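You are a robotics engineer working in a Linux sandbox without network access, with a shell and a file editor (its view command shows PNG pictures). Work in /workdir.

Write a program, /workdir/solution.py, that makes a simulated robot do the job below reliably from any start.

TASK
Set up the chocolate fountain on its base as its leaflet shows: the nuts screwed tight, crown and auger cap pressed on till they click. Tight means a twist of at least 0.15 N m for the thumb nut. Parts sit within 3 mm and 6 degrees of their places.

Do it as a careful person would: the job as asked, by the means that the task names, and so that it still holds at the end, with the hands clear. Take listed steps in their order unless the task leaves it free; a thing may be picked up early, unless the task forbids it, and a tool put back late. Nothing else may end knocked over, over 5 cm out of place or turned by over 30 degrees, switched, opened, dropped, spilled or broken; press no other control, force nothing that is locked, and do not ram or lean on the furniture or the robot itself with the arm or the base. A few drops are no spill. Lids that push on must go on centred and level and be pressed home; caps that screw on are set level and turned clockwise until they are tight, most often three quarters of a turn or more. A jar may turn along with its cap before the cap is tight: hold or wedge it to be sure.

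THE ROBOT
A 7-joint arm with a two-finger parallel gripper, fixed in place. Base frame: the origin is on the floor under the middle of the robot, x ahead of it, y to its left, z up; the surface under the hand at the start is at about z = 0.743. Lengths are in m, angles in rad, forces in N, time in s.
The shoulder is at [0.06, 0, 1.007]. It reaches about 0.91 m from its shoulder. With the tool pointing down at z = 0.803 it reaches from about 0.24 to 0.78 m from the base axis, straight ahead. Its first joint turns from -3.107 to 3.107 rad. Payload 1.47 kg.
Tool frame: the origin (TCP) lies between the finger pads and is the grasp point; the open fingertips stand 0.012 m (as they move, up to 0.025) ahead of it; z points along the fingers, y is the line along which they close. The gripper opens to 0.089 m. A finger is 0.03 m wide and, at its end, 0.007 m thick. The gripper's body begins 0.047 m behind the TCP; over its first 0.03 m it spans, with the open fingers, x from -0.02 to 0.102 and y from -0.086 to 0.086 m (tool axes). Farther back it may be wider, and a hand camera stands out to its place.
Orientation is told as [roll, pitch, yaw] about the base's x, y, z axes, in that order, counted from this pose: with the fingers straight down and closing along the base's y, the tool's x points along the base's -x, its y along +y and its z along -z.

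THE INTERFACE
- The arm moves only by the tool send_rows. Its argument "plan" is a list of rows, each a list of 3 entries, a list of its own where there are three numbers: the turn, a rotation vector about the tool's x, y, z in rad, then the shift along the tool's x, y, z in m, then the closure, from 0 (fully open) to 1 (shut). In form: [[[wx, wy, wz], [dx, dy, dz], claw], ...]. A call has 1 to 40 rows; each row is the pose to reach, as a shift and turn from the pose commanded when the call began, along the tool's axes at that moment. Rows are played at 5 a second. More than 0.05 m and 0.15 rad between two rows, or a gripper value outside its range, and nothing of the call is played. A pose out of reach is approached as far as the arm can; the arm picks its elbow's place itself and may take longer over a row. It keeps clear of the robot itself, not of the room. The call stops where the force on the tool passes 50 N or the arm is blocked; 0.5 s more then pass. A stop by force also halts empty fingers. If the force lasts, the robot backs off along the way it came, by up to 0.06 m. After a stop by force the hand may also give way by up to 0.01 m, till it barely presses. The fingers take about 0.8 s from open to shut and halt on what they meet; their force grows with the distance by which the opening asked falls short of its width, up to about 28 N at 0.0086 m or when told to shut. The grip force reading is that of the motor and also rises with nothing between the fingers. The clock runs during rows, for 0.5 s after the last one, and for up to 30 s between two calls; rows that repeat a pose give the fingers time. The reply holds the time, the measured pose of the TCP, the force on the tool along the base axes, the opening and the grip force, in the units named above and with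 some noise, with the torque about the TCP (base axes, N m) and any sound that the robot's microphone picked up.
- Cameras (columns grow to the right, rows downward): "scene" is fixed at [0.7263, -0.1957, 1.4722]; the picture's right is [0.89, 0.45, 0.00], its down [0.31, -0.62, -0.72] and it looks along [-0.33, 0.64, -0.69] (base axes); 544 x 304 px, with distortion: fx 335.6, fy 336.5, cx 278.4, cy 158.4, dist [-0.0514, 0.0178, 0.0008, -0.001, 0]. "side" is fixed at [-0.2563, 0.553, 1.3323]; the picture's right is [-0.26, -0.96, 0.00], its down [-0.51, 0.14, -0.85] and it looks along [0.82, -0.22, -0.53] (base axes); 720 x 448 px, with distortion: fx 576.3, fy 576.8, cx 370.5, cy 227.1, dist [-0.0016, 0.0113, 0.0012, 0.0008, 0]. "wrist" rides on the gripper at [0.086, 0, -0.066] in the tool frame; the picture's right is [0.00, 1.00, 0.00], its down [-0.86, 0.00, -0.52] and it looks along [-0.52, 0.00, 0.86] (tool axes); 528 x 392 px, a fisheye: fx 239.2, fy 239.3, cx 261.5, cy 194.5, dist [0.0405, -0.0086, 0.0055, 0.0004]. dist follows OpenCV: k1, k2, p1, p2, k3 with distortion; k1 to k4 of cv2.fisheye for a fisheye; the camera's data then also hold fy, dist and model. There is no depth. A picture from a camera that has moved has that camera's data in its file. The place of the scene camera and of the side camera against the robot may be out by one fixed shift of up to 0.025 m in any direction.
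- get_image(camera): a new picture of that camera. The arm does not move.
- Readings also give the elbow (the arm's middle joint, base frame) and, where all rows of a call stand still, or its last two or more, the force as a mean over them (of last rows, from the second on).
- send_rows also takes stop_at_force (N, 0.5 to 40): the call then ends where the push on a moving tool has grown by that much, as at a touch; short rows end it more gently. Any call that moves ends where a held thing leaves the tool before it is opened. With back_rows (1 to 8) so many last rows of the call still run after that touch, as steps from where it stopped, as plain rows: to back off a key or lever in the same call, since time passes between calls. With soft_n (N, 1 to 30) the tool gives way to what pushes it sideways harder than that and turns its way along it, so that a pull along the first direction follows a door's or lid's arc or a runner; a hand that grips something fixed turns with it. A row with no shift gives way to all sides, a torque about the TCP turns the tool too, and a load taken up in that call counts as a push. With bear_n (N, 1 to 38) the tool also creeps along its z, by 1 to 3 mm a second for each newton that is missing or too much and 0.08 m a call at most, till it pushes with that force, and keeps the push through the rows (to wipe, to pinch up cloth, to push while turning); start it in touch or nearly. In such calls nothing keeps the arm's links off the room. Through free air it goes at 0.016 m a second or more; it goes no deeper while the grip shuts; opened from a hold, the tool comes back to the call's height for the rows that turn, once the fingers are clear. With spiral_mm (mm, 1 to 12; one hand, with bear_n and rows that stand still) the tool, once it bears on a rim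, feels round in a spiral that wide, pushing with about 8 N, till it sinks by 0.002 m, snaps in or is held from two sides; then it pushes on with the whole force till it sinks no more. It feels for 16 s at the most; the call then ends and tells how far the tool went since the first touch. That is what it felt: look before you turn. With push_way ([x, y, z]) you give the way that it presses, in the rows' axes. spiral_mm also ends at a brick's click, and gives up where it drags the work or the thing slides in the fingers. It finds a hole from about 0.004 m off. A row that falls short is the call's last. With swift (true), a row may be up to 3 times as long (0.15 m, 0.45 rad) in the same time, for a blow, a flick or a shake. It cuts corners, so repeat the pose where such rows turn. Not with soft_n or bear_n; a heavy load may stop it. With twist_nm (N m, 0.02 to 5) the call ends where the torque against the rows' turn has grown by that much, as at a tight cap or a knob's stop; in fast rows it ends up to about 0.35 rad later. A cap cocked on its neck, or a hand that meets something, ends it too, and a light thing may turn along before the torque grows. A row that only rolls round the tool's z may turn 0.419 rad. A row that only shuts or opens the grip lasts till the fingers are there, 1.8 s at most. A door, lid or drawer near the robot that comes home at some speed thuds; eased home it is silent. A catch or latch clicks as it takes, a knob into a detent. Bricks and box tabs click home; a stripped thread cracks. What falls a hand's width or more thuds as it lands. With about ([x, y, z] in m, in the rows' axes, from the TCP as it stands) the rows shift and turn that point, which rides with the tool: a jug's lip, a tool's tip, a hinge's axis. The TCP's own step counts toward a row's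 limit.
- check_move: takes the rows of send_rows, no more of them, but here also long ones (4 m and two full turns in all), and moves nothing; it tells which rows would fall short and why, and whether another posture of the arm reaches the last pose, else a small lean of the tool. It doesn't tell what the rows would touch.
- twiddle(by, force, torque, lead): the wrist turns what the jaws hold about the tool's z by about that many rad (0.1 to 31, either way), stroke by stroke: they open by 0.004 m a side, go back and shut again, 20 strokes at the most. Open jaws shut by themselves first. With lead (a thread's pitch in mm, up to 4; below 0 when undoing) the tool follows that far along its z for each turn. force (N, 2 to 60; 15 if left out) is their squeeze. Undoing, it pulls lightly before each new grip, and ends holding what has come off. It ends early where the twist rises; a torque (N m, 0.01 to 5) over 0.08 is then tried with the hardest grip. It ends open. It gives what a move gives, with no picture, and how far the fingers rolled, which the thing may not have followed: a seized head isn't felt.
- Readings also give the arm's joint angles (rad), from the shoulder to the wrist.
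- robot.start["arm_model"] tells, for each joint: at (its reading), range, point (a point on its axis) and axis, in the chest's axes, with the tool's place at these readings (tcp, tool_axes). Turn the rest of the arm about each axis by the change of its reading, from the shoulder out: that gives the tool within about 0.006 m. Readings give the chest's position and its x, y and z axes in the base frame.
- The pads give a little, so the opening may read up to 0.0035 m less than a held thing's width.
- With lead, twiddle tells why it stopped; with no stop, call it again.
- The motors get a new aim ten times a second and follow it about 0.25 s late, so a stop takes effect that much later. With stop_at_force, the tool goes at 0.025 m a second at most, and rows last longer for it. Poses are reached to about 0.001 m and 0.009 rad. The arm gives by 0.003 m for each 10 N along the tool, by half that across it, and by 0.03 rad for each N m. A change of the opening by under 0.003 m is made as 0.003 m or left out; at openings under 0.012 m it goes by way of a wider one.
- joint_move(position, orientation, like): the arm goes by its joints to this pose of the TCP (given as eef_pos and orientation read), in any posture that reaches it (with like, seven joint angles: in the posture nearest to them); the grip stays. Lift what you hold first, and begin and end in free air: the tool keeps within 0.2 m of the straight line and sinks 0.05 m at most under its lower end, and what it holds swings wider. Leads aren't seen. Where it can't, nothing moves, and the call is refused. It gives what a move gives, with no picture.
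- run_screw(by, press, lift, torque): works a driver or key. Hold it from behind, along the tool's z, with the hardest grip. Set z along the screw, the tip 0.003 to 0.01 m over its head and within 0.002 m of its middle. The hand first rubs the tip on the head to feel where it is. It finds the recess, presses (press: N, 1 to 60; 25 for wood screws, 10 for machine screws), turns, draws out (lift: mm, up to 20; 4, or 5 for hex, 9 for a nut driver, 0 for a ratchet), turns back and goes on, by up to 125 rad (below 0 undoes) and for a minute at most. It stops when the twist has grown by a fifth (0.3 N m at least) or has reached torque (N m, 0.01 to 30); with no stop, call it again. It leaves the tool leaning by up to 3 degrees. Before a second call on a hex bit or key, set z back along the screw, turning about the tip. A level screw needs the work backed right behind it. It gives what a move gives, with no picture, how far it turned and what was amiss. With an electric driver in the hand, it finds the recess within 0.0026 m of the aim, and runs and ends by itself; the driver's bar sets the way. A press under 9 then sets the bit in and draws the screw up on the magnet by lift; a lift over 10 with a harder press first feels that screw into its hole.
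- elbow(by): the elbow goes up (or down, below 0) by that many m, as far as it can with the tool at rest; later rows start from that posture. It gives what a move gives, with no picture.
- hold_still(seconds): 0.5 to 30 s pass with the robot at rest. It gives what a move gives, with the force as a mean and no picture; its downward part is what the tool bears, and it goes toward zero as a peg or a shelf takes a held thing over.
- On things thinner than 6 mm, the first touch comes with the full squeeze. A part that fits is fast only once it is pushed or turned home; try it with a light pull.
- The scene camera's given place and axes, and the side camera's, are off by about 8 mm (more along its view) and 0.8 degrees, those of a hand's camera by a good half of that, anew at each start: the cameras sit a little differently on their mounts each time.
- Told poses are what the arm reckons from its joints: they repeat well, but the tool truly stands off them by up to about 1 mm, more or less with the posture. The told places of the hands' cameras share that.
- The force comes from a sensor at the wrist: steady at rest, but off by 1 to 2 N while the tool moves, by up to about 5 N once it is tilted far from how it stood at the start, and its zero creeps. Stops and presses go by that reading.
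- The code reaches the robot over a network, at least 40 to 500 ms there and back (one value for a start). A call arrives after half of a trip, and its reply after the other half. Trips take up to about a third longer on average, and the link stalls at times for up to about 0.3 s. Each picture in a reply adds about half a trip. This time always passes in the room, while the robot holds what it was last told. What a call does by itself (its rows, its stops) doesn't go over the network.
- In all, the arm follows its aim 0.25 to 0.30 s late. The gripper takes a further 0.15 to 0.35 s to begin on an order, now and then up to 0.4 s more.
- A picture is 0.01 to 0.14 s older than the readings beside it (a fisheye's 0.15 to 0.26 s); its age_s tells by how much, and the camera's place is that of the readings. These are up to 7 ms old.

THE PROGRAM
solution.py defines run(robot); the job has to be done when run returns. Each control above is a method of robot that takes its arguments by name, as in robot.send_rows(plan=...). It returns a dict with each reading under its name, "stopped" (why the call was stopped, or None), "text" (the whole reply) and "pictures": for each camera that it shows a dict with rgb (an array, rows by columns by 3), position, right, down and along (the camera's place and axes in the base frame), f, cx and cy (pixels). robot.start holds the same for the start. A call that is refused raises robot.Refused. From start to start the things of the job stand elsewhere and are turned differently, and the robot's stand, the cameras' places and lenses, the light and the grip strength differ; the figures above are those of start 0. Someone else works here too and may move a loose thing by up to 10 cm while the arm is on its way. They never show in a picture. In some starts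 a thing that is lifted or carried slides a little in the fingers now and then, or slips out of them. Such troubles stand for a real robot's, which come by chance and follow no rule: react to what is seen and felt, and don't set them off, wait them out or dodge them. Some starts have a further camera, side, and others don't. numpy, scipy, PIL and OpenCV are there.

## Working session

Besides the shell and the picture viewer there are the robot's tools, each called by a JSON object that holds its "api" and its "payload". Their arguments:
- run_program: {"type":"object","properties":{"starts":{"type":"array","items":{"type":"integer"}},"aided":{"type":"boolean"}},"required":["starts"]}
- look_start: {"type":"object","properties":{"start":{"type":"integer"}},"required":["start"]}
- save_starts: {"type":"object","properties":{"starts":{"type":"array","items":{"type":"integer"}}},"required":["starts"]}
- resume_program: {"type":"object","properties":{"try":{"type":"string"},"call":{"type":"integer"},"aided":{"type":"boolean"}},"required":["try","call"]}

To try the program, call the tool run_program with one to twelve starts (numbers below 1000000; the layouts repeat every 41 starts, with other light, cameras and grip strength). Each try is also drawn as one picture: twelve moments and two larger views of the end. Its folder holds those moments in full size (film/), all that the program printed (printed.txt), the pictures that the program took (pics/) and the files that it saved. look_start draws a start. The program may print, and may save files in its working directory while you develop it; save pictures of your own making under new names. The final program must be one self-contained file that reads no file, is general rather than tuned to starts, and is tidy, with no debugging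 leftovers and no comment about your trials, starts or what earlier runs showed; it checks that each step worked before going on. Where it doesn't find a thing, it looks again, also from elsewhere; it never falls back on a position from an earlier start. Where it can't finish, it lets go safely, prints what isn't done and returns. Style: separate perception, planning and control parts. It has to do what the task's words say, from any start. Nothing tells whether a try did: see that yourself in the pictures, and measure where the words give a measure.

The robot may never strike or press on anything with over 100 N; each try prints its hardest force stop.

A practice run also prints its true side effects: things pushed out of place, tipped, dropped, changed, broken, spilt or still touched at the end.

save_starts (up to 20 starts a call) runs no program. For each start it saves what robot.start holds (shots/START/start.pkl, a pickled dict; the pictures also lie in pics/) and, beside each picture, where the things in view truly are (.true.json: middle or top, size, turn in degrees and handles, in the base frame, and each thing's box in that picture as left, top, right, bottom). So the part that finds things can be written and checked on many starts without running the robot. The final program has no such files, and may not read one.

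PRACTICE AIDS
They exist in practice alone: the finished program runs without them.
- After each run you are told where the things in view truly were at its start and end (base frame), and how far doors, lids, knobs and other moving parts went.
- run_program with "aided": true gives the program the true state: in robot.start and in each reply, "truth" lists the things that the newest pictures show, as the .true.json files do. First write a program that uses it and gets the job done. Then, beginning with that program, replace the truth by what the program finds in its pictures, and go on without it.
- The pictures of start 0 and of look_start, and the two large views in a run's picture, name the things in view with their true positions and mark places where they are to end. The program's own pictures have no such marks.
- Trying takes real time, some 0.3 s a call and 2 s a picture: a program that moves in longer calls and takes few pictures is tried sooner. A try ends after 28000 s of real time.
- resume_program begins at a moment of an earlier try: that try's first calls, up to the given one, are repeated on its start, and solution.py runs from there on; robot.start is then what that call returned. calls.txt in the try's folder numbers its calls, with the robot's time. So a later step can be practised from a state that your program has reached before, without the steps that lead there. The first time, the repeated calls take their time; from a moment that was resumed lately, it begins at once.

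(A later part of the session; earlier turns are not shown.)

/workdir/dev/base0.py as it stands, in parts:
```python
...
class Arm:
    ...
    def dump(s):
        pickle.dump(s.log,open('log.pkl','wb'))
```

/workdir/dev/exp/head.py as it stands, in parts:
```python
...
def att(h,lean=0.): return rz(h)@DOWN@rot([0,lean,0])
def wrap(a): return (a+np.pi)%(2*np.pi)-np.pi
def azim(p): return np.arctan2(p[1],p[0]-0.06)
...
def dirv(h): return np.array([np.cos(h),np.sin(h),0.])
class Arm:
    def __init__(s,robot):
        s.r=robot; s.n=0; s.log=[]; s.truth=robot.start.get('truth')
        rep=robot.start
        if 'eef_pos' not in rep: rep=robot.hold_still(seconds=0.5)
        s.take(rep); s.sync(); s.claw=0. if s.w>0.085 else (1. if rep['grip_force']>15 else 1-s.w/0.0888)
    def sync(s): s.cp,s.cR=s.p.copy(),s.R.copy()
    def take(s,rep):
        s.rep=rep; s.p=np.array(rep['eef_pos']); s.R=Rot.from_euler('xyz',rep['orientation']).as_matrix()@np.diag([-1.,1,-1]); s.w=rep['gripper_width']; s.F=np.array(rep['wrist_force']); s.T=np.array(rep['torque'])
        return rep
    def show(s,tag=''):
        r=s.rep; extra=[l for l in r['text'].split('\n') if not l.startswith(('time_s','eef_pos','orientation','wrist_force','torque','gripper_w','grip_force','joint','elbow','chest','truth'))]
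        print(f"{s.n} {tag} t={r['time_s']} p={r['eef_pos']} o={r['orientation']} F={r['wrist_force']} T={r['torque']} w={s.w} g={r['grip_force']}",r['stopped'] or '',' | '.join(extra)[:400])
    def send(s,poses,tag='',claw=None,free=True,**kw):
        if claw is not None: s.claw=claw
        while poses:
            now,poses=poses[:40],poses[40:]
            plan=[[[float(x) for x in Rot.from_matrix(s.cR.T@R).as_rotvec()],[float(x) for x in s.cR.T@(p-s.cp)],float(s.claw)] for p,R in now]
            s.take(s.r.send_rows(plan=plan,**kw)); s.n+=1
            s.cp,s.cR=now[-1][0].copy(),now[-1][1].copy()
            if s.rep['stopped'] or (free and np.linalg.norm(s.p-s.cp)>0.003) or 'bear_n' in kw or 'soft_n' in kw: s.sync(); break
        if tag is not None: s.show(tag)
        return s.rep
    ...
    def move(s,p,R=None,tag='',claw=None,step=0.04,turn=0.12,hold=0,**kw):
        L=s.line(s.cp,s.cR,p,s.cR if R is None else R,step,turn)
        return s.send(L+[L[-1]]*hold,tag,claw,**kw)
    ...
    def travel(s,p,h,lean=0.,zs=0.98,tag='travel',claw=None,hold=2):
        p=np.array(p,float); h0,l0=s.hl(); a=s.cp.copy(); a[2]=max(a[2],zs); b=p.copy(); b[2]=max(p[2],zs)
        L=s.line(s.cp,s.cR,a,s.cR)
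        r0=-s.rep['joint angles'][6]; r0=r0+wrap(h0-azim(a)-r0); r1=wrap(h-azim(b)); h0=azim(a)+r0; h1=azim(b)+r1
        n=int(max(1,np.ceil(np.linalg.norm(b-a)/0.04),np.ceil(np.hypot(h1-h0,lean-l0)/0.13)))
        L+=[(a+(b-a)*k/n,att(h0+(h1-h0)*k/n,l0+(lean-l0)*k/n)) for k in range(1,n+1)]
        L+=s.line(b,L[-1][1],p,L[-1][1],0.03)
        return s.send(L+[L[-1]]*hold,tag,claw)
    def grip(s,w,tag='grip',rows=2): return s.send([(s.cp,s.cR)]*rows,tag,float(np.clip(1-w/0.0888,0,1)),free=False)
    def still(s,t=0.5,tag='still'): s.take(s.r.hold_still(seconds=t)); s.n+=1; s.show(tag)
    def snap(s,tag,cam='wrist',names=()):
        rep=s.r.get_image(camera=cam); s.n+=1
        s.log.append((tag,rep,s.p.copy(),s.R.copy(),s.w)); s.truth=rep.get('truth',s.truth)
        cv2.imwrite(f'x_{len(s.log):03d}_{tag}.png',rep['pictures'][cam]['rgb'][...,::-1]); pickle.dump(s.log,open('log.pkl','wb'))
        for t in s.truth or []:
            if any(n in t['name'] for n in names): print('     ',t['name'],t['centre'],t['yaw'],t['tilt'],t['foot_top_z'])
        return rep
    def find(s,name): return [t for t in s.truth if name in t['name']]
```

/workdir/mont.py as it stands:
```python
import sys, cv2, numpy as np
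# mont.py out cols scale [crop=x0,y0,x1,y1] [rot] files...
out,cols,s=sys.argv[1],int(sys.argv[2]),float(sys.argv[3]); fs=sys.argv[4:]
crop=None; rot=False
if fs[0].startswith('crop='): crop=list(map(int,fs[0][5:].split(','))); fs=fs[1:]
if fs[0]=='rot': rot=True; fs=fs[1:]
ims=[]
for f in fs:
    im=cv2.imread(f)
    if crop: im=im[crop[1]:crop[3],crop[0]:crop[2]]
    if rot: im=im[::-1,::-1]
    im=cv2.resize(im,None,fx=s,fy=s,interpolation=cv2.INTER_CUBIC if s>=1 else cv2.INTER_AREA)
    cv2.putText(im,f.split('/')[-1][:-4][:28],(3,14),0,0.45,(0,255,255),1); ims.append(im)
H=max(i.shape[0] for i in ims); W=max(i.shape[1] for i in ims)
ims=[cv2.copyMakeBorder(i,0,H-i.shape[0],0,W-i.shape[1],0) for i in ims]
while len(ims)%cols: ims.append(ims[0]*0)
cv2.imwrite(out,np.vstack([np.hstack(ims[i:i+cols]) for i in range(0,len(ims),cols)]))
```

```bash
cd /workdir/dev
python3 - <<'EOF'
s=open('exp/head.py').read()
s=s.replace("s.cp,s.cR=now[-1][0].copy(),now[-1][1].copy()","s.cp,s.cR=now[-1][0].copy(),now[-1][1].copy(); s.calls.append((s.cp.copy(),s.cR.copy(),kw,{k:v for k,v in s.rep.items() if k!='truth'})); pickle.dump(s.calls,open('calls.pkl','wb'))")
s=s.replace("s.log=[];","s.log=[]; s.calls=[];")
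s=s.replace("""r['stopped'] or '',' | '.join(extra)[:400])""","""(r['stopped'] or '')[:60],' | '.join(e for e in extra if not e.startswith(('stopped','mean')))[:300])""")
open('exp/head.py','w').write(s)
EOF
cat > exp/e6.py <<'EOF'
def run(robot):
    a=Arm(robot); B=np.array([0.5503,-0.107,0.815]); A=np.array([0.47,0.033,0]); h=-0.3
    a.travel([A[0],A[1],0.743+0.162-0.035],h,zs=0.96); a.grip(0.0)
    a.travel([B[0],B[1],0.815+0.127+0.027],h,zs=1.0,hold=3)
    a.move([B[0],B[1],0.945],step=0.002,hold=2,free=False,stop_at_force=8); a.grip(0.05); a.move(a.cp+0.08*UP,hold=2); a.snap('after',names=['fountain auger'])
    ty=np.radians(-101); T=np.array([0.627,0.07,0])-0.0113*dirv(ty+np.pi/2); d=np.radians(11); h=0.0
    a.travel([T[0],T[1],0.743+0.160],h,zs=1.03,claw=0.35); a.grip(0.0)
    a.travel([B[0],B[1],0.815+0.172+0.160+0.01],h+d,zs=1.16,hold=3)
    a.move([B[0],B[1],0.815+0.160+0.024],step=0.004,hold=2,free=False,stop_at_force=6)
    a.move([B[0],B[1],0.815+0.155],step=0.002,hold=2,free=False,stop_at_force=6); a.grip(0.06); a.move(a.cp+0.08*UP,hold=2)
    a.snap('down',names=['tower','fountain auger','base'])
    g=np.array([-0.006,0,0.022]); lean=np.radians(-20); N=np.array([0.427,-0.193,0.743+0.0125]); h=np.radians(-120); R=att(h,lean)
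    a.travel(N-R@g,h,lean,zs=1.05,claw=0.55); a.snap('nut'); a.grip(0.0); a.snap('nut_g',names=['nut'])
    S=B+0.0497*dirv(h)
    a.travel(S+(0.019+0.0125+0.005)*UP-R@g,h,lean,zs=0.90,hold=3); a.snap('over',names=['nut']); a.snap('over','side')
    for k in range(25):
        a.move(a.cp-0.001*UP,hold=1,free=False,tag='dn')
        if a.F[2]>5: break
    a.snap('down',names=['nut']); print('nut base height',(a.p+a.R@g)[2]-0.0125-0.815)
EOF
cat exp/head.py exp/e6.py > ../solution.py; cat ../runs/011_start7/calls.txt | tail -3
```

```text
12 33.7 s get_image
13 35.3 s send_rows
14 35.4 s get_image
```

{"api": "resume_program", "payload": {"try": "011_start7", "call": 13, "aided": true}}

```text
start 7: the program ran to its end; ended at 109 s after 42 calls; force stops 0; side effects: cf nut is still touched; picture: runs/012_start7/film.png
truly, at the start (base frame, m): fountain base middle [0.55, -0.107, 0.791], turned -90.0 degrees; shaft seal middle [0.327, -0.094, 0.748], turned -83.0 degrees; fountain auger middle [0.47, 0.033, 0.824], turned -90.0 degrees; fountain tower middle [0.627, 0.07, 0.822], turned -101.0 degrees; crumb screen middle [0.354, 0.107, 0.755], turned -89.0 degrees; largest tier middle [0.638, -0.314, 0.756], turned -7.0 degrees; large tier middle [0.353, -0.343, 0.756], turned -90.0 degrees; small tier middle [0.488, -0.281, 0.756], turned -160.0 degrees; smallest tier middle [0.356, -0.191, 0.756], turned 10.0 degrees; thumb nut middle [0.427, -0.193, 0.751], turned 62.0 degrees; thumb nut middle [0.468, -0.367, 0.751], turned -59.0 degrees; thumb nut middle [0.462, 0.092, 0.751], turned -126.0 degrees; fountain crown middle [0.394, -0.082, 0.754], turned -83.0 degrees; auger cap middle [0.286, -0.258, 0.757], turned -96.0 degrees
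truly, at the end (base frame, m): fountain base middle [0.55, -0.107, 0.791], turned -90.0 degrees; fountain auger middle [0.551, -0.108, 0.906], turned -90.0 degrees; fountain tower middle [0.563, -0.107, 0.894], turned -90.0 degrees; crumb screen middle [0.354, 0.107, 0.755], turned -89.0 degrees; largest tier middle [0.638, -0.314, 0.756], turned -7.0 degrees; large tier middle [0.353, -0.343, 0.756], turned -90.0 degrees; small tier middle [0.488, -0.281, 0.756], turned -160.0 degrees; smallest tier middle [0.356, -0.191, 0.756], turned 10.0 degrees; thumb nut middle [0.526, -0.15, 0.833], turned 62.0 degrees; thumb nut middle [0.468, -0.367, 0.751], turned -59.0 degrees; thumb nut middle [0.462, 0.092, 0.751], turned -126.0 degrees; fountain crown middle [0.394, -0.082, 0.754], turned -83.0 degrees; auger cap middle [0.286, -0.258, 0.757], turned -96.0 degrees; lantern cell middle [0.418, -0.468, 0.774], turned -90.0 degrees; chocolate fountain leaflet middle [0.861, -0.112, 0.873], turned -90.0 degrees; battery lid middle [0.523, -0.508, 0.765], turned -90.0 degrees
-126.0 0 [0.743, 0.759]
24 dn t=90.4 p=[0.5192, -0.1615, 0.869] o=[0.0, -0.347, 1.047] F=[-0.9, -0.4, -0.2] T=[0.04, -0.13, -0.04] w=0.0221 g=27.7  
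25 dn t=91.4 p=[0.5191, -0.1617, 0.8678] o=[0.0, -0.347, 1.047] F=[-1.2, -0.4, -0.3] T=[0.06, -0.17, -0.05] w=0.0221 g=28.5  
26 dn t=92.5 p=[0.5192, -0.1615, 0.8668] o=[0.0, -0.347, 1.047] F=[-1.0, -0.4, -0.2] T=[0.04, -0.13, -0.04] w=0.0221 g=28.0  
27 dn t=93.5 p=[0.5192, -0.1615, 0.8668] o=[-0.002, -0.347, 1.047] F=[-1.2, -0.3, -0.4] T=[0.03, -0.18, -0.06] w=0.0221 g=27.6  
28 dn t=94.6 p=[0.5191, -0.1616, 0.8657] o=[0.0, -0.347, 1.047] F=[-1.2, -0.1, -0.5] T=[0.02, -0.17, -0.06] w=0.0221 g=27.4  
29 dn t=95.7 p=[0.5191, -0.1616, 0.8645] o=[0.0, -0.347, 1.047] F=[-0.9, -0.2, -0.5] T=[0.02, -0.14, -0.06] w=0.0221 g=27.9  
30 dn t=96.7 p=[0.519, -0.1614, 0.8635] o=[0.0, -0.347, 1.047] F=[-0.6, -0.4, -0.3] T=[0.06, -0.09, -0.03] w=0.0221 g=28.4  
31 dn t=97.8 p=[0.519, -0.1614, 0.8634] o=[0.0, -0.349, 1.047] F=[-1.5, 0.2, 1.9] T=[0.1, -0.13, -0.04] w=0.0221 g=27.6  
32 dn t=98.9 p=[0.5189, -0.1613, 0.8632] o=[0.0, -0.351, 1.047] F=[-2.3, 0.5, 3.8] T=[0.16, -0.15, -0.03] w=0.0221 g=27.8  
33 dn t=99.9 p=[0.519, -0.1611, 0.8605] o=[-0.002, -0.347, 1.048] F=[-2.5, 0.2, 0.4] T=[0.03, -0.1, -0.03] w=0.0221 g=28.1  
34 dn t=101.0 p=[0.519, -0.1612, 0.8597] o=[0.0, -0.347, 1.048] F=[-1.3, -0.5, -0.3] T=[0.08, -0.16, -0.04] w=0.0221 g=27.7  
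35 dn t=102.0 p=[0.5189, -0.1612, 0.8584] o=[0.0, -0.347, 1.048] F=[-0.7, -0.2, -0.4] T=[0.02, -0.11, -0.03] w=0.0221 g=27.2  
36 dn t=103.1 p=[0.5186, -0.1612, 0.8574] o=[0.0, -0.347, 1.048] F=[-1.3, -0.2, -0.3] T=[0.05, -0.13, -0.03] w=0.0221 g=28.2  
37 dn t=104.2 p=[0.5185, -0.1612, 0.856] o=[0.002, -0.347, 1.047] F=[-3.4, 1.4, 0.0] T=[0.05, -0.1, 0.0] w=0.0221 g=27.5  
38 dn t=105.2 p=[0.5186, -0.1612, 0.856] o=[0.002, -0.347, 1.047] F=[-5.0, 0.4, 0.9] T=[0.1, -0.14, 0.01] w=0.0221 g=27.5  
39 dn t=106.3 p=[0.5186, -0.1612, 0.856] o=[0.002, -0.349, 1.047] F=[-5.7, 0.8, 2.8] T=[0.12, -0.1, 0.02] w=0.0221 g=28.1  
40 dn t=107.4 p=[0.5186, -0.1612, 0.856] o=[0.002, -0.349, 1.047] F=[-6.5, 1.1, 4.7] T=[0.15, -0.06, 0.03] w=0.0221 g=28.2  
41 dn t=108.5 p=[0.5186, -0.1612, 0.856] o=[0.003, -0.351, 1.049] F=[-7.4, 1.6, 6.7] T=[0.16, -0.06, 0.04] w=0.0221 g=28.2  
      thumb nut [0.526, -0.15, 0.833] 62.0 0 [0.825, 0.841]
      thumb nut [0.468, -0.367, 0.751] -59.0 0 [0.743, 0.759]
      thumb nut [0.462, 0.092, 0.751] -126.0 0 [0.743, 0.759]
nut base height 0.009904469416176065
```

```bash
cd /workdir/dev && cat > exp/e7.py <<'EOF'
def run(robot):
    a=Arm(robot); a.claw=1.; B=np.array([0.5503,-0.107,0.815])
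    g=np.array([-0.006,0,0.022]); lean=np.radians(-20); h=np.radians(-120); R=att(h,lean)
    G=a.p+a.R@g; print(G-B)
    a.move(a.cp+0.003*UP,hold=1,free=False); 
    # commanded pose of the earlier run: 25 steps down from the hover
    S=B+0.0497*dirv(h); a.cp=S+(0.019+0.0125+0.005-0.018+0.003)*UP-R@g; a.cR=R
    def arc(p0,p1,dz=0,**kw):
        n=int(np.ceil(abs(p1-p0)/8)); L=[]
        for k in range(1,n+1):
            Q=att(h+np.radians(p0+(p1-p0)*k/n),lean); L.append((G+dz*k/n*UP-Q@g,Q))
        return a.send(L+[L[-1]],f'arc{p1}',free=False,**kw)
    G=G-0.0005*UP
    a.move(G-R@g,R,hold=2,free=False)
    arc(0,-40); a.snap('n',names=['nut'])
    for k in range(9):
        a.grip(0.029,tag=None,rows=1); arc(-40,40); a.grip(0,rows=1)
        arc(40,-40,twist_nm=0.2); 
        if k%2==0 or a.rep['stopped']:
            a.snap('n'); print([ (t['centre'],t['yaw'],t['tilt']) for t in a.find('nut') if t['centre'][2]>0.8])
        if a.rep['stopped']: break
        G[2]-=0.0003
EOF
cat exp/head.py exp/e7.py > ../solution.py; cat ../runs/012_start7/calls.txt | tail -3;  grep -c " dn " ../runs/012_start7/printed.txt
```

```text
53 107.4 s send_rows
54 108.5 s send_rows
55 108.6 s get_image
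18
```

{"api": "resume_program", "payload": {"try": "012_start7", "call": 54, "aided": true}}

```text
start 7: the program ran to its end; ended at 191 s after 45 calls; force stops 0; side effects: cf nut is still touched; picture: runs/013_start7/film.png
truly, at the start (base frame, m): fountain base middle [0.55, -0.107, 0.791], turned -90.0 degrees; shaft seal middle [0.327, -0.094, 0.748], turned -83.0 degrees; fountain auger middle [0.47, 0.033, 0.824], turned -90.0 degrees; fountain tower middle [0.627, 0.07, 0.822], turned -101.0 degrees; crumb screen middle [0.354, 0.107, 0.755], turned -89.0 degrees; largest tier middle [0.638, -0.314, 0.756], turned -7.0 degrees; large tier middle [0.353, -0.343, 0.756], turned -90.0 degrees; small tier middle [0.488, -0.281, 0.756], turned -160.0 degrees; smallest tier middle [0.356, -0.191, 0.756], turned 10.0 degrees; thumb nut middle [0.427, -0.193, 0.751], turned 62.0 degrees; thumb nut middle [0.468, -0.367, 0.751], turned -59.0 degrees; thumb nut middle [0.462, 0.092, 0.751], turned -126.0 degrees; fountain crown middle [0.394, -0.082, 0.754], turned -83.0 degrees; auger cap middle [0.286, -0.258, 0.757], turned -96.0 degrees
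truly, at the end (base frame, m): fountain base middle [0.55, -0.107, 0.791], turned -90.0 degrees; shaft seal middle [0.55, -0.107, 0.82], turned -83.0 degrees; fountain auger middle [0.551, -0.108, 0.906], turned -90.0 degrees; fountain tower middle [0.563, -0.107, 0.894], turned -90.0 degrees; crumb screen middle [0.354, 0.107, 0.755], turned -89.0 degrees; largest tier middle [0.638, -0.314, 0.756], turned -7.0 degrees; large tier middle [0.353, -0.343, 0.756], turned -90.0 degrees; small tier middle [0.488, -0.281, 0.756], turned -160.0 degrees; smallest tier middle [0.356, -0.191, 0.756], turned 10.0 degrees; thumb nut middle [0.526, -0.15, 0.831], turned 23.0 degrees; thumb nut middle [0.468, -0.367, 0.751], turned -59.0 degrees; thumb nut middle [0.462, 0.092, 0.751], turned -126.0 degrees; fountain crown middle [0.394, -0.082, 0.754], turned -83.0 degrees; auger cap middle [0.286, -0.258, 0.757], turned -96.0 degrees; lantern cell middle [0.418, -0.468, 0.774], turned -90.0 degrees; chocolate fountain leaflet middle [0.861, -0.112, 0.873], turned -90.0 degrees
21 g=27.7  
[([0.526, -0.15, 0.832], 142.0, 0)]
20 arc40 t=142.9 p=[0.5273, -0.1626, 0.8556] o=[0.002, -0.349, 1.745] F=[-0.9, 0.0, 0.1] T=[-0.01, -0.13, -0.06] w=0.0289 g=0.2  
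21 grip t=144.3 p=[0.528, -0.1626, 0.8558] o=[-0.002, -0.349, 1.745] F=[0.9, -0.2, 0.2] T=[0.06, -0.24, -0.11] w=0.0216 g=27.7  
22 arc-40 t=147.2 p=[0.5128, -0.1538, 0.8554] o=[0.001, -0.347, 0.351] F=[-1.4, 2.2, -0.6] T=[0.06, -0.12, 0.0] w=0.0216 g=28.0  
24 arc40 t=151.3 p=[0.5275, -0.1631, 0.8555] o=[-0.005, -0.346, 1.749] F=[-1.3, 0.1, 0.1] T=[-0.03, -0.18, -0.07] w=0.0283 g=0.0  
25 grip t=152.6 p=[0.528, -0.1629, 0.8556] o=[-0.007, -0.346, 1.747] F=[1.0, -0.1, 0.2] T=[0.03, -0.21, -0.08] w=0.0216 g=28.5  
26 arc-40 t=155.4 p=[0.5125, -0.1539, 0.8549] o=[-0.002, -0.347, 0.349] F=[-4.3, 2.7, -0.1] T=[-0.08, -0.2, 0.06] w=0.0216 g=27.8  
[([0.526, -0.15, 0.832], -18.0, 0)]
29 arc40 t=160.7 p=[0.5275, -0.1625, 0.8543] o=[-0.004, -0.349, 1.744] F=[-1.1, 0.1, 0.0] T=[-0.04, -0.16, -0.05] w=0.0289 g=0.0  
30 grip t=162.0 p=[0.5279, -0.1624, 0.8544] o=[-0.005, -0.349, 1.744] F=[0.3, 0.0, 0.3] T=[-0.01, -0.18, -0.07] w=0.0221 g=27.6  
31 arc-40 t=164.9 p=[0.5126, -0.1537, 0.8541] o=[-0.002, -0.351, 0.349] F=[-1.9, 2.6, -0.5] T=[-0.01, -0.1, 0.04] w=0.0221 g=27.6  
33 arc40 t=169.0 p=[0.5274, -0.1627, 0.8545] o=[-0.002, -0.349, 1.745] F=[-1.2, 0.2, -0.2] T=[-0.02, -0.18, -0.07] w=0.0289 g=0.0  
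34 grip t=170.5 p=[0.5279, -0.1623, 0.8545] o=[-0.002, -0.349, 1.744] F=[0.2, -0.1, 0.0] T=[0.03, -0.2, -0.11] w=0.0216 g=28.2  
35 arc-40 t=173.3 p=[0.5128, -0.1537, 0.8543] o=[0.002, -0.347, 0.344] F=[-1.5, 2.2, -1.0] T=[0.08, -0.16, 0.03] w=0.0213 g=27.7  
[([0.526, -0.15, 0.831], -177.0, 0)]
38 arc40 t=178.0 p=[0.5281, -0.1632, 0.854] o=[-0.004, -0.347, 1.749] F=[-1.2, 0.0, 0.3] T=[-0.03, -0.17, -0.08] w=0.0283 g=0.1  
39 grip t=179.4 p=[0.5282, -0.1632, 0.8542] o=[-0.003, -0.348, 1.747] F=[-1.0, 0.1, 0.3] T=[-0.03, -0.18, -0.08] w=0.0216 g=27.7  
40 arc-40 t=182.3 p=[0.5124, -0.154, 0.8538] o=[-0.002, -0.346, 0.347] F=[-3.8, 1.3, -0.7] T=[0.02, -0.07, 0.03] w=0.0216 g=28.2  
42 arc40 t=186.4 p=[0.5277, -0.1632, 0.8535] o=[0.0, -0.342, 1.747] F=[-0.9, 0.1, 0.0] T=[-0.02, -0.12, -0.05] w=0.0289 g=0.1  
43 grip t=187.7 p=[0.5281, -0.163, 0.8538] o=[-0.002, -0.342, 1.746] F=[1.2, 0.3, 0.0] T=[-0.04, -0.17, -0.07] w=0.0221 g=27.9  
44 arc-40 t=190.6 p=[0.5124, -0.154, 0.8532] o=[0.0, -0.349, 0.349] F=[-2.2, 2.5, -0.6] T=[-0.03, -0.06, 0.04] w=0.0221 g=27.6  
[([0.526, -0.15, 0.831], 23.0, 0)]
```

```bash
cd /workdir && python3 mont.py tmp/a.png 3 1.0 runs/012_start7/x_00[3-5]*.png runs/012_start7/x_007*.png runs/013_start7/x_00[16]*.png;  cat runs/013_start7/calls.txt | tail -2; cd dev; cat > exp/e8.py <<'EOF'
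def run(robot):
    a=Arm(robot); a.claw=1.; B=np.array([0.5503,-0.107,0.815])
    g=np.array([-0.006,0,0.022]); lean=np.radians(-20); h=np.radians(-120); R=att(h,lean)
    G=a.p+a.R@g; G[:2]+=[0.0002,-0.0002]
    def arc(p0,p1,dz=0,step=8,tag='',**kw):
        n=int(np.ceil(abs(p1-p0)/step)); L=[]
        for k in range(1,n+1):
            Q=att(h+np.radians(p0+(p1-p0)*k/n),lean); L.append((G+dz*k/n*UP-Q@g,Q))
        return a.send(L+[L[-1]],tag,free=False,**kw)
    now=-40
    for k in range(40):
        w=45 if k<3 else 52
        a.grip(0.028,tag=None,rows=1); arc(now,w,step=22,swift=True,tag=None if k not in(0,3) else 'back'); a.grip(0,rows=1,tag=None if k not in (0,3) else 'grip')
        arc(w,-w,twist_nm=0.25,tag=f'arc{k}'); now=-w
        if k%4==3 or a.rep['stopped']:
            a.snap('n'); print([ (t['centre'],t['yaw'],t['tilt']) for t in a.find('nut') if t['centre'][2]>0.8])
        if a.rep['stopped']: print(a.rep['text']); break
        G[2]-=0.001*2*w/360
    a.still()
EOF
cat exp/head.py exp/e8.py > ../solution.py
```

```text
98 190.6 s send_rows
99 190.7 s get_image
```

View /workdir/tmp/a.png

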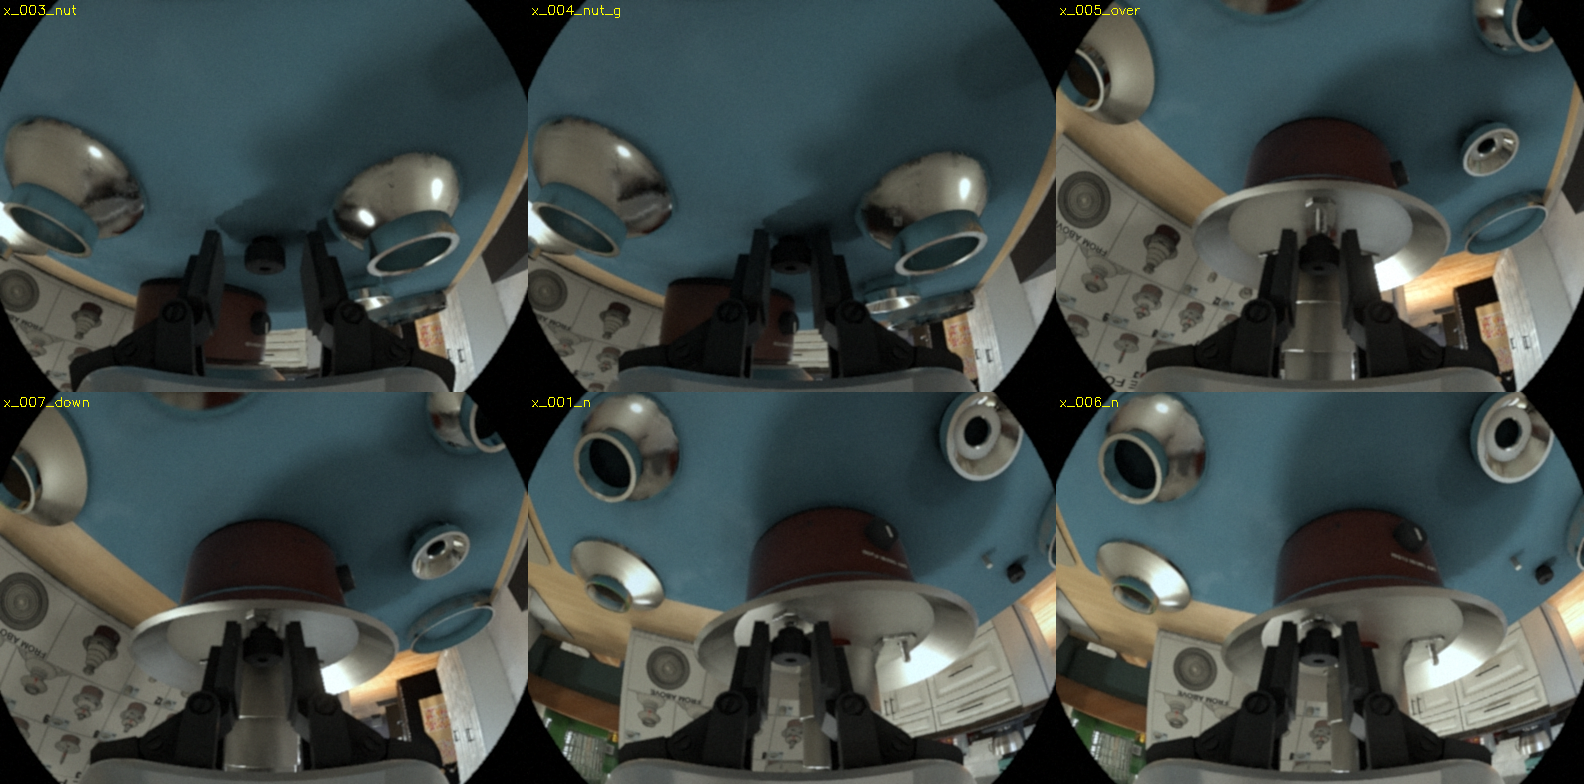

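{"api": "resume_program", "payload": {"try": "013_start7", "call": 98, "aided": true}}

```text
start 7: the program ran to its end; ended at 306 s after 61 calls; force stops 0; side effects: cf nut is still touched; picture: runs/014_start7/film.png
truly, at the start (base frame, m): fountain base middle [0.55, -0.107, 0.791], turned -90.0 degrees; shaft seal middle [0.327, -0.094, 0.748], turned -83.0 degrees; fountain auger middle [0.47, 0.033, 0.824], turned -90.0 degrees; fountain tower middle [0.627, 0.07, 0.822], turned -101.0 degrees; crumb screen middle [0.354, 0.107, 0.755], turned -89.0 degrees; largest tier middle [0.638, -0.314, 0.756], turned -7.0 degrees; large tier middle [0.353, -0.343, 0.756], turned -90.0 degrees; small tier middle [0.488, -0.281, 0.756], turned -160.0 degrees; smallest tier middle [0.356, -0.191, 0.756], turned 10.0 degrees; thumb nut middle [0.427, -0.193, 0.751], turned 62.0 degrees; thumb nut middle [0.468, -0.367, 0.751], turned -59.0 degrees; thumb nut middle [0.462, 0.092, 0.751], turned -126.0 degrees; fountain crown middle [0.394, -0.082, 0.754], turned -83.0 degrees; auger cap middle [0.286, -0.258, 0.757], turned -96.0 degrees
truly, at the end (base frame, m): fountain base middle [0.55, -0.108, 0.791], turned -90.0 degrees; shaft seal middle [0.55, -0.108, 0.82], turned -83.0 degrees; fountain auger middle [0.551, -0.108, 0.906], turned -90.0 degrees; fountain tower middle [0.563, -0.108, 0.894], turned -90.0 degrees; crumb screen middle [0.354, 0.107, 0.755], turned -89.0 degrees; largest tier middle [0.638, -0.314, 0.756], turned -7.0 degrees; large tier middle [0.353, -0.343, 0.756], turned -90.0 degrees; small tier middle [0.488, -0.281, 0.756], turned -160.0 degrees; smallest tier middle [0.356, -0.191, 0.756], turned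 10.0 degrees; thumb nut middle [0.526, -0.15, 0.827], turned 53.0 degrees; thumb nut middle [0.468, -0.367, 0.751], turned -59.0 degrees; thumb nut middle [0.462, 0.092, 0.751], turned -126.0 degrees; fountain crown middle [0.394, -0.082, 0.754], turned -83.0 degrees; auger cap middle [0.286, -0.258, 0.757], turned -96.0 degrees; lantern cell middle [0.418, -0.468, 0.774], turned -90.0 degrees; chocolate fountain leaflet middle [0.861, -0.112, 0.873], turned -90.0 degrees
 -0.346, 1.956] F=[-0.6, 0.3, 0.1] T=[-0.07, -0.09, -0.03] w=0.0276 g=0.0  
15 grip t=218.0 p=[0.5314, -0.1628, 0.8531] o=[0.003, -0.346, 1.955] F=[1.7, 0.9, 0.3] T=[-0.07, -0.16, -0.06] w=0.0221 g=27.7  
16 arc3 t=221.4 p=[0.5113, -0.1515, 0.8524] o=[0.002, -0.347, 0.139] F=[-4.2, 2.0, -0.9] T=[-0.1, 0.0, 0.06] w=0.0221 g=27.7  
[([0.526, -0.15, 0.83], 10.0, 0)]
21 arc4 t=230.4 p=[0.5117, -0.1512, 0.8528] o=[-0.002, -0.352, 0.14] F=[-2.9, 3.4, 0.2] T=[-0.08, -0.02, 0.06] w=0.0213 g=28.0  
25 arc5 t=239.3 p=[0.512, -0.1514, 0.8523] o=[0.0, -0.348, 0.139] F=[-0.9, 3.3, -0.5] T=[0.04, -0.11, 0.04] w=0.0221 g=27.9  
29 arc6 t=247.5 p=[0.5117, -0.1513, 0.8517] o=[-0.003, -0.349, 0.142] F=[-1.9, 3.5, -0.6] T=[-0.18, 0.02, 0.04] w=0.0216 g=28.2  
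33 arc7 t=255.3 p=[0.5116, -0.1511, 0.8514] o=[-0.002, -0.345, 0.138] F=[-4.1, 2.6, -0.3] T=[-0.07, 0.0, 0.03] w=0.0221 g=27.5  
[([0.526, -0.15, 0.829], -48.0, 0)]
38 arc8 t=263.9 p=[0.512, -0.1512, 0.8513] o=[-0.006, -0.346, 0.14] F=[-1.4, 2.9, -0.7] T=[0.0, -0.05, 0.04] w=0.0216 g=27.7  
42 arc9 t=272.0 p=[0.512, -0.1514, 0.8512] o=[-0.003, -0.347, 0.145] F=[-2.6, 3.1, -0.1] T=[-0.03, -0.09, 0.04] w=0.0221 g=27.7  
46 arc10 t=280.2 p=[0.512, -0.1514, 0.8506] o=[-0.005, -0.347, 0.141] F=[-1.9, 2.8, -0.7] T=[0.03, -0.09, 0.02] w=0.0216 g=27.7  
50 arc11 t=288.4 p=[0.512, -0.1514, 0.8502] o=[-0.002, -0.347, 0.141] F=[-1.3, 3.2, -1.2] T=[-0.05, -0.13, 0.02] w=0.0216 g=27.5  
[([0.526, -0.15, 0.827], -105.0, 0)]
55 arc12 t=296.7 p=[0.5116, -0.1513, 0.8504] o=[-0.004, -0.349, 0.136] F=[-3.6, 2.1, 0.3] T=[-0.03, -0.07, 0.01] w=0.0216 g=28.1  
59 arc13 t=304.9 p=[0.5118, -0.1516, 0.8498] o=[-0.002, -0.347, 0.142] F=[-1.2, 0.9, -0.7] T=[0.15, -0.17, 0.05] w=0.0213 g=27.5 stopped in row 14: the torque grew by the amount asked; the  
[([0.526, -0.15, 0.827], 53.0, 0)]
time_s: 304.9
eef_pos: [0.5118, -0.1516, 0.8498]
orientation: [-0.002, -0.347, 0.142]
wrist_force: [-1.2, 0.9, -0.7]
torque: [0.15, -0.17, 0.05]
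gripper_width: 0.0213
grip_force: 27.5
joint angles: [0.045, 0.066, -0.38, 2.445, 0.518, 0.367, 2.21]
elbow: [0.1291, -0.0161, 1.2959]
joints allow a turn about the tool's z of: [0.873, -5.236]
chest position: [0.0001, -0.0, 1.0072]
chest axes: [[1.0, 0.0, 0.0], [0.0, 1.0, 0.0], [0.0, 0.0, 1.0]]
stopped in row 14: the torque grew by the amount asked; the commanded pose is now the measured one
61 still t=306.3 p=[0.5118, -0.1516, 0.8498] o=[-0.002, -0.347, 0.143] F=[-0.8, 0.0, -1.0] T=[0.07, -0.21, 0.01] w=0.0213 g=27.9
```

```bash
cd /workdir && cat runs/014_start7/calls.txt | tail -2; cd dev; cat > exp/e9.py <<'EOF'
def run(robot):
    a=Arm(robot); a.claw=1.; B=np.array([0.5503,-0.107,0.815])
    g=np.array([-0.006,0,0.022]); lean=np.radians(-20); h=np.radians(-120); R=att(h,lean)
    G=a.p+a.R@g
    def arc(p0,p1,dz=0,step=8,tag='',**kw):
        n=int(np.ceil(abs(p1-p0)/step)); L=[]
        for k in range(1,n+1):
            Q=att(h+np.radians(p0+(p1-p0)*k/n),lean); L.append((G+dz*k/n*UP-Q@g,Q))
        return a.send(L+[L[-1]],tag,free=False,**kw)
    def tz(): return (a.T+np.cross(a.p-G,a.F))[2]
    a.grip(0.028,tag=None,rows=1); 
    now=-52
    for p in (-30,-10,10,30):
        arc(now,p,tag=None); now=p; print('open',p,a.F,a.T,tz())
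    a.grip(0,rows=1); 
    for p in list(range(28,8,-2))+list(range(4,-40,-4)):
        arc(now,p,tag=None); now=p; print(p,'%.1f'%np.degrees(a.rep['orientation'][2]-np.pi-h+2*np.pi if False else wrap(a.rep['orientation'][2]-np.pi-h)),a.F,a.T,'%.3f'%tz(),a.w,a.rep['stopped'] or '',[l for l in a.rep['text'].split('\n') if 'sound' in l or 'heard' in l])
        if p in (20,10,-8,-36):
            a.snap('n'); print([ (t['name'],t['centre'],t['yaw'],t['tilt']) for t in a.find('nut')+a.find('base') if t['centre'][2]>0.78])
EOF
cat exp/head.py exp/e9.py > ../solution.py
```

```text
158 305.1 s get_image
159 306.3 s hold_still
```

{"api": "resume_program", "payload": {"try": "014_start7", "call": 159, "aided": true}}

```text
start 7: the program ran to its end; ended at 338 s after 31 calls; force stops 0; side effects: cf nut is still touched; picture: runs/015_start7/film.png
truly, at the start (base frame, m): fountain base middle [0.55, -0.107, 0.791], turned -90.0 degrees; shaft seal middle [0.327, -0.094, 0.748], turned -83.0 degrees; fountain auger middle [0.47, 0.033, 0.824], turned -90.0 degrees; fountain tower middle [0.627, 0.07, 0.822], turned -101.0 degrees; crumb screen middle [0.354, 0.107, 0.755], turned -89.0 degrees; largest tier middle [0.638, -0.314, 0.756], turned -7.0 degrees; large tier middle [0.353, -0.343, 0.756], turned -90.0 degrees; small tier middle [0.488, -0.281, 0.756], turned -160.0 degrees; smallest tier middle [0.356, -0.191, 0.756], turned 10.0 degrees; thumb nut middle [0.427, -0.193, 0.751], turned 62.0 degrees; thumb nut middle [0.468, -0.367, 0.751], turned -59.0 degrees; thumb nut middle [0.462, 0.092, 0.751], turned -126.0 degrees; fountain crown middle [0.394, -0.082, 0.754], turned -83.0 degrees; auger cap middle [0.286, -0.258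, 0.757], turned -96.0 degrees
truly, at the end (base frame, m): fountain base middle [0.55, -0.108, 0.791], turned -90.0 degrees; fountain auger middle [0.551, -0.108, 0.906], turned -90.0 degrees; fountain tower middle [0.563, -0.108, 0.894], turned -90.0 degrees; crumb screen middle [0.354, 0.107, 0.755], turned -89.0 degrees; largest tier middle [0.638, -0.314, 0.756], turned -7.0 degrees; large tier middle [0.353, -0.343, 0.756], turned -90.0 degrees; small tier middle [0.488, -0.281, 0.756], turned -160.0 degrees; smallest tier middle [0.356, -0.191, 0.756], turned 10.0 degrees; thumb nut middle [0.526, -0.15, 0.827], turned 43.0 degrees; thumb nut middle [0.468, -0.367, 0.751], turned -59.0 degrees; thumb nut middle [0.462, 0.092, 0.751], turned -126.0 degrees; fountain crown middle [0.394, -0.082, 0.754], turned -83.0 degrees; auger cap middle [0.286, -0.258, 0.757], turned -96.0 degrees; lantern cell middle [0.418, -0.468, 0.774], turned -90.0 degrees; chocolate fountain leaflet middle [0.861, -0.112, 0.873], turned -90.0 degrees; lantern cell middle [0.35, -0.468, 0.774], turned -90.0 degrees
open -30 [-0.7  0.1 -0.5] [-0.04 -0.1  -0.04] -0.04556840267024677
open -10 [-1.3  0.2 -0.5] [-0.04 -0.19 -0.08] -0.09570412494853267
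open 10 [-1.2  0.5 -0.3] [-0.08 -0.16 -0.07] -0.08729036433613357
open 30 [-1.2  0.2  0.2] [-0.07 -0.16 -0.06] -0.07597144455657176
6 grip t=314.9 p=[0.5259, -0.1628, 0.85] o=[-0.003, -0.349, 1.573] F=[2.4, 0.0, -0.1] T=[-0.15, -0.37, -0.11] w=0.0216 g=28.1  
28 28.7 [ 2.5 -0.5 -0.2] [-0.05 -0.09  0.1 ] 0.133 0.0216  []
26 26.5 [ 2.3 -0.2 -0.2] [-0.14 -0.17  0.14] 0.170 0.0221  []
24 24.4 [ 2.9 -0.3 -0.1] [-0.15 -0.32  0.11] 0.147 0.0221  []
22 22.5 [ 3.1 -0.3 -0.4] [-0.03 -0.23  0.11] 0.149 0.0221  []
20 20.3 [ 2.5  1.4 -0.3] [-0.07 -0.16  0.08] 0.109 0.0221  []
[('thumb nut', [0.526, -0.15, 0.827], 50.0, 0), ('fountain base', [0.55, -0.108, 0.791], -90.0, 0)]
18 18.5 [ 2.2  1.4 -0.4] [-0.05 -0.21  0.09] 0.114 0.0221  []
16 16.5 [ 2.6  1.5 -0.2] [-0.04 -0.16  0.06] 0.088 0.0221  []
14 14.3 [ 3.4  1.3 -0.1] [-0.09 -0.37  0.03] 0.067 0.0221  []
12 12.3 [ 3.5  0.6 -0.1] [-0.11 -0.26 -0.02] 0.020 0.0216  []
10 10.4 [ 4.   0.9 -0.4] [-0.08 -0.13 -0.03] 0.013 0.0216  []
[('thumb nut', [0.526, -0.15, 0.827], 50.0, 0), ('fountain base', [0.55, -0.108, 0.791], -90.0, 0)]
4 4.4 [ 4.6  0.7 -0.5] [-0.13 -0.23  0.05] 0.099 0.0213  []
0 0.7 [ 4.1 -0.3 -0.6] [-0.02 -0.25  0.09] 0.138 0.0216  []
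-4 -3.4 [ 2.   0.  -0.9] [-0.01 -0.19  0.17] 0.192 0.0216  []
-8 -7.2 [ 4.2  0.  -0.7] [ 0.   -0.22  0.14] 0.184 0.0216  []
[('thumb nut', [0.526, -0.15, 0.827], 44.0, 0), ('fountain base', [0.55, -0.108, 0.791], -90.0, 0)]
-12 -11.5 [ 1.8 -0.2 -0.6] [-0.17 -0.23  0.08] 0.100 0.0221  []
-16 -15.7 [ 1.7  0.  -0.9] [-0.04 -0.18  0.09] 0.107 0.0221  []
-20 -19.7 [ 1.4 -1.  -0.6] [-0.19 -0.24  0.04] 0.064 0.0221  []
-24 -23.5 [ 1.8 -1.1 -0.8] [-0.03 -0.2   0.07] 0.097 0.0216  []
-28 -27.8 [-0.8  0.  -0.4] [-0.12 -0.23  0.02] 0.014 0.0216  []
-32 -31.7 [ 1.4 -1.5 -0.9] [-0.16 -0.22  0.11] 0.137 0.0213  []
-36 -35.4 [ 1.3 -1.  -1. ] [ 0.02 -0.17  0.17] 0.189 0.0216  []
[('thumb nut', [0.526, -0.15, 0.827], 43.0, 0), ('fountain base', [0.55, -0.108, 0.791], -90.0, 0)]
```

```bash
cd /workdir
cat runs/015_start7/calls.txt | tail -2; cd dev; cat > exp/e10.py <<'EOF'
def run(robot):
    a=Arm(robot); a.claw=1.; B=np.array([0.5505,-0.1077,0.815])
    a.grip(0.028); a.move(a.cp+0.03*UP); a.move(a.cp+0.05*dirv(np.radians(-130))+0.02*UP)
    a.move(a.cp+0.15*UP)
    a.take(robot.joint_move(position=[0.45,-0.12,1.06],orientation=[0,0,3.0],like=[-0.3,0,0,1.8,0,1.4,0])); a.sync(); a.show(); print(a.rep['joint angles'])
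    h=0.3
    a.travel(B+0.160*UP,h,zs=1.05,claw=0.35); a.still(); a.grip(0); a.snap('g',names=['base','tower'])
    for k in range(14):
        a.move(a.cp+0.001*UP,hold=1,free=False,tag='up')
    a.snap('g',names=['base','tower'])
    for k in range(1,7):
        a.move(a.cp,att(h-k*0.2),turn=0.05,hold=1,free=False,tag='turn')
    a.snap('g',names=['base','tower'])
    a.move(a.cp-0.014*UP,step=0.002,hold=1,free=False,tag='dn'); a.grip(0.06); a.move(a.cp+0.08*UP,hold=2);a.snap('g',names=['base','tower'])
EOF
cat exp/head.py exp/e10.py > ../solution.py
```

```text
189 337.8 s send_rows
190 337.9 s get_image
```

{"api": "resume_program", "payload": {"try": "015_start7", "call": 189, "aided": true}}

```text
start 7: the program ran to its end; ended at 387 s after 35 calls; force stops 0; side effects: none; picture: runs/016_start7/film.png
truly, at the start (base frame, m): fountain base middle [0.55, -0.107, 0.791], turned -90.0 degrees; shaft seal middle [0.327, -0.094, 0.748], turned -83.0 degrees; fountain auger middle [0.47, 0.033, 0.824], turned -90.0 degrees; fountain tower middle [0.627, 0.07, 0.822], turned -101.0 degrees; crumb screen middle [0.354, 0.107, 0.755], turned -89.0 degrees; largest tier middle [0.638, -0.314, 0.756], turned -7.0 degrees; large tier middle [0.353, -0.343, 0.756], turned -90.0 degrees; small tier middle [0.488, -0.281, 0.756], turned -160.0 degrees; smallest tier middle [0.356, -0.191, 0.756], turned 10.0 degrees; thumb nut middle [0.427, -0.193, 0.751], turned 62.0 degrees; thumb nut middle [0.468, -0.367, 0.751], turned -59.0 degrees; thumb nut middle [0.462, 0.092, 0.751], turned -126.0 degrees; fountain crown middle [0.394, -0.082, 0.754], turned -83.0 degrees; auger cap middle [0.286, -0.258, 0.757], turned -96.0 degrees
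truly, at the end (base frame, m): fountain base middle [0.55, -0.107, 0.791], turned -132.0 degrees; fountain auger middle [0.55, -0.107, 0.906], turned -132.0 degrees; fountain tower middle [0.559, -0.115, 0.894], turned -132.0 degrees; crumb screen middle [0.354, 0.107, 0.755], turned -89.0 degrees; largest tier middle [0.638, -0.314, 0.756], turned -7.0 degrees; large tier middle [0.353, -0.343, 0.756], turned -90.0 degrees; small tier middle [0.488, -0.281, 0.756], turned -160.0 degrees; smallest tier middle [0.356, -0.191, 0.756], turned 10.0 degrees; thumb nut middle [0.503, -0.122, 0.827], turned 1.0 degrees; thumb nut middle [0.468, -0.367, 0.751], turned -59.0 degrees; thumb nut middle [0.462, 0.092, 0.751], turned -126.0 degrees; fountain crown middle [0.394, -0.082, 0.754], turned -83.0 degrees; auger cap middle [0.286, -0.258, 0.757], turned -96.0 degrees; chocolate fountain leaflet middle [0.861, -0.112, 0.873], turned -90.0 degrees
[-0.12, -0.1, 0.01] w=0.0341 g=27.6  
16 up t=361.9 p=[0.5495, -0.1067, 0.975] o=[-0.005, -0.004, -2.838] F=[0.3, 0.2, -17.3] T=[-0.16, -0.07, 0.02] w=0.0341 g=28.3  
17 up t=362.9 p=[0.5486, -0.1066, 0.9772] o=[-0.007, -0.003, -2.838] F=[-1.7, 0.8, -17.3] T=[-0.11, 0.0, -0.01] w=0.0341 g=28.0  
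18 up t=364.0 p=[0.5486, -0.1066, 0.9773] o=[-0.005, -0.004, -2.838] F=[-1.7, 0.4, -17.7] T=[-0.13, 0.0, 0.0] w=0.0341 g=27.9  
19 up t=365.1 p=[0.549, -0.1066, 0.9781] o=[-0.005, -0.002, -2.84] F=[0.1, 0.5, -19.0] T=[-0.13, -0.08, -0.03] w=0.0335 g=28.1  
20 up t=366.2 p=[0.5491, -0.1066, 0.9781] o=[-0.005, -0.004, -2.838] F=[-0.6, 0.0, -19.7] T=[-0.09, -0.07, -0.02] w=0.0335 g=28.3  
21 up t=367.3 p=[0.5491, -0.1064, 0.9781] o=[-0.005, -0.004, -2.838] F=[0.0, 0.2, -21.1] T=[-0.16, -0.08, 0.0] w=0.0335 g=27.3  
22 up t=368.3 p=[0.5491, -0.1068, 0.9801] o=[-0.007, -0.005, -2.838] F=[-0.5, 0.9, -19.9] T=[-0.08, -0.02, 0.0] w=0.0335 g=28.2  
      fountain base [0.549, -0.107, 0.792] -84.0 0 [0.743, 0.841]
      fountain tower [0.561, -0.106, 0.894] -84.0 0 [0.815, 0.974]
24 turn t=370.4 p=[0.5496, -0.1069, 0.9815] o=[-0.006, 0.0, -3.037] F=[0.2, 0.4, -18.3] T=[-0.17, -0.01, 0.07] w=0.0335 g=28.1  
25 turn t=372.0 p=[0.5497, -0.1066, 0.9826] o=[-0.002, -0.009, 3.046] F=[-0.1, 1.2, -17.6] T=[-0.08, 0.0, 0.1] w=0.0335 g=28.1  
26 turn t=373.9 p=[0.5498, -0.1069, 0.9835] o=[-0.003, -0.005, 2.85] F=[0.7, 1.4, -16.6] T=[-0.1, 0.02, 0.08] w=0.0341 g=27.8  
27 turn t=375.6 p=[0.5494, -0.107, 0.9843] o=[-0.002, -0.005, 2.653] F=[-2.3, 0.3, -14.3] T=[-0.18, 0.0, 0.26] w=0.0341 g=27.8  
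28 turn t=377.4 p=[0.5501, -0.1069, 0.9855] o=[-0.002, -0.009, 2.449] F=[-2.9, 1.4, -11.2] T=[-0.11, -0.06, 0.26] w=0.0343 g=27.9  
29 turn t=379.3 p=[0.5503, -0.1071, 0.9874] o=[-0.002, -0.004, 2.243] F=[-0.8, 0.3, -8.6] T=[-0.1, -0.01, 0.1] w=0.0341 g=27.4  
      fountain base [0.55, -0.107, 0.791] -132.0 0 [0.743, 0.84]
      fountain tower [0.559, -0.115, 0.894] -132.0 0 [0.815, 0.973]
31 dn t=382.1 p=[0.5504, -0.1072, 0.9872] o=[-0.003, 0.003, 2.238] F=[-10.3, 2.9, 14.5] T=[-0.12, 0.27, -0.09] w=0.0341 g=27.8  
32 grip t=385.3 p=[0.5505, -0.107, 0.9862] o=[-0.003, -0.003, 2.243] F=[-0.1, 0.2, -0.2] T=[-0.08, -0.02, 0.01] w=0.0603 g=0.1  
33  t=386.8 p=[0.55, -0.1077, 1.0551] o=[-0.003, -0.002, 2.243] F=[-0.6, 0.5, -0.3] T=[-0.1, -0.07, 0.0] w=0.0603 g=0.0  
      fountain base [0.55, -0.107, 0.791] -132.0 0 [0.743, 0.84]
      fountain tower [0.559, -0.115, 0.894] -132.0 0 [0.815, 0.973]
```

```bash
cd /workdir
cat runs/016_start7/calls.txt | tail -2; cd dev; cat > exp/e11.py <<'EOF'
def rim(B,az,side=1):
    r=dirv(az); s=np.radians(47.5); z=-np.cos(s)*r-np.sin(s)*UP; x=side*np.cross(UP,r); R=np.c_[x,np.cross(z,x),z]
    top=B+0.092*r+0.0205*UP
    return top+z*(0.020-0.025),R
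def run(robot):
    a=Arm(robot); B=np.array([0.5502,-0.1072,0.815]); o=azim(B)
    p,R=rim(B,o+np.radians(130),-1)
    a.travel(p-0.05*R[:,2]+0.1*UP,o+np.radians(40),zs=1.05,claw=0.78); print(a.rep['joint angles'])
    a.move(p-0.05*R[:,2],R,hold=1); a.move(p,R,step=0.01,hold=2); a.snap('rim'); a.grip(0); a.snap('rim',names=['base']); print(a.rep['joint angles'])
    for d in range(130,230,20):
        L=[rim(B,o+np.radians(d+k*2.5),-1) for k in range(1,9)]
        a.send(L+[L[-1]],f'arc{d+20}',free=False); a.snap('rim',names=['base']); print(a.rep['joint angles'])
    a.grip(0.02); a.move(a.cp-0.05*a.cR[:,2],hold=1); a.snap('rim',names=['base'])
EOF
cat exp/head.py exp/e11.py > ../solution.py
```

```text
223 386.8 s send_rows
224 387.0 s get_image
```

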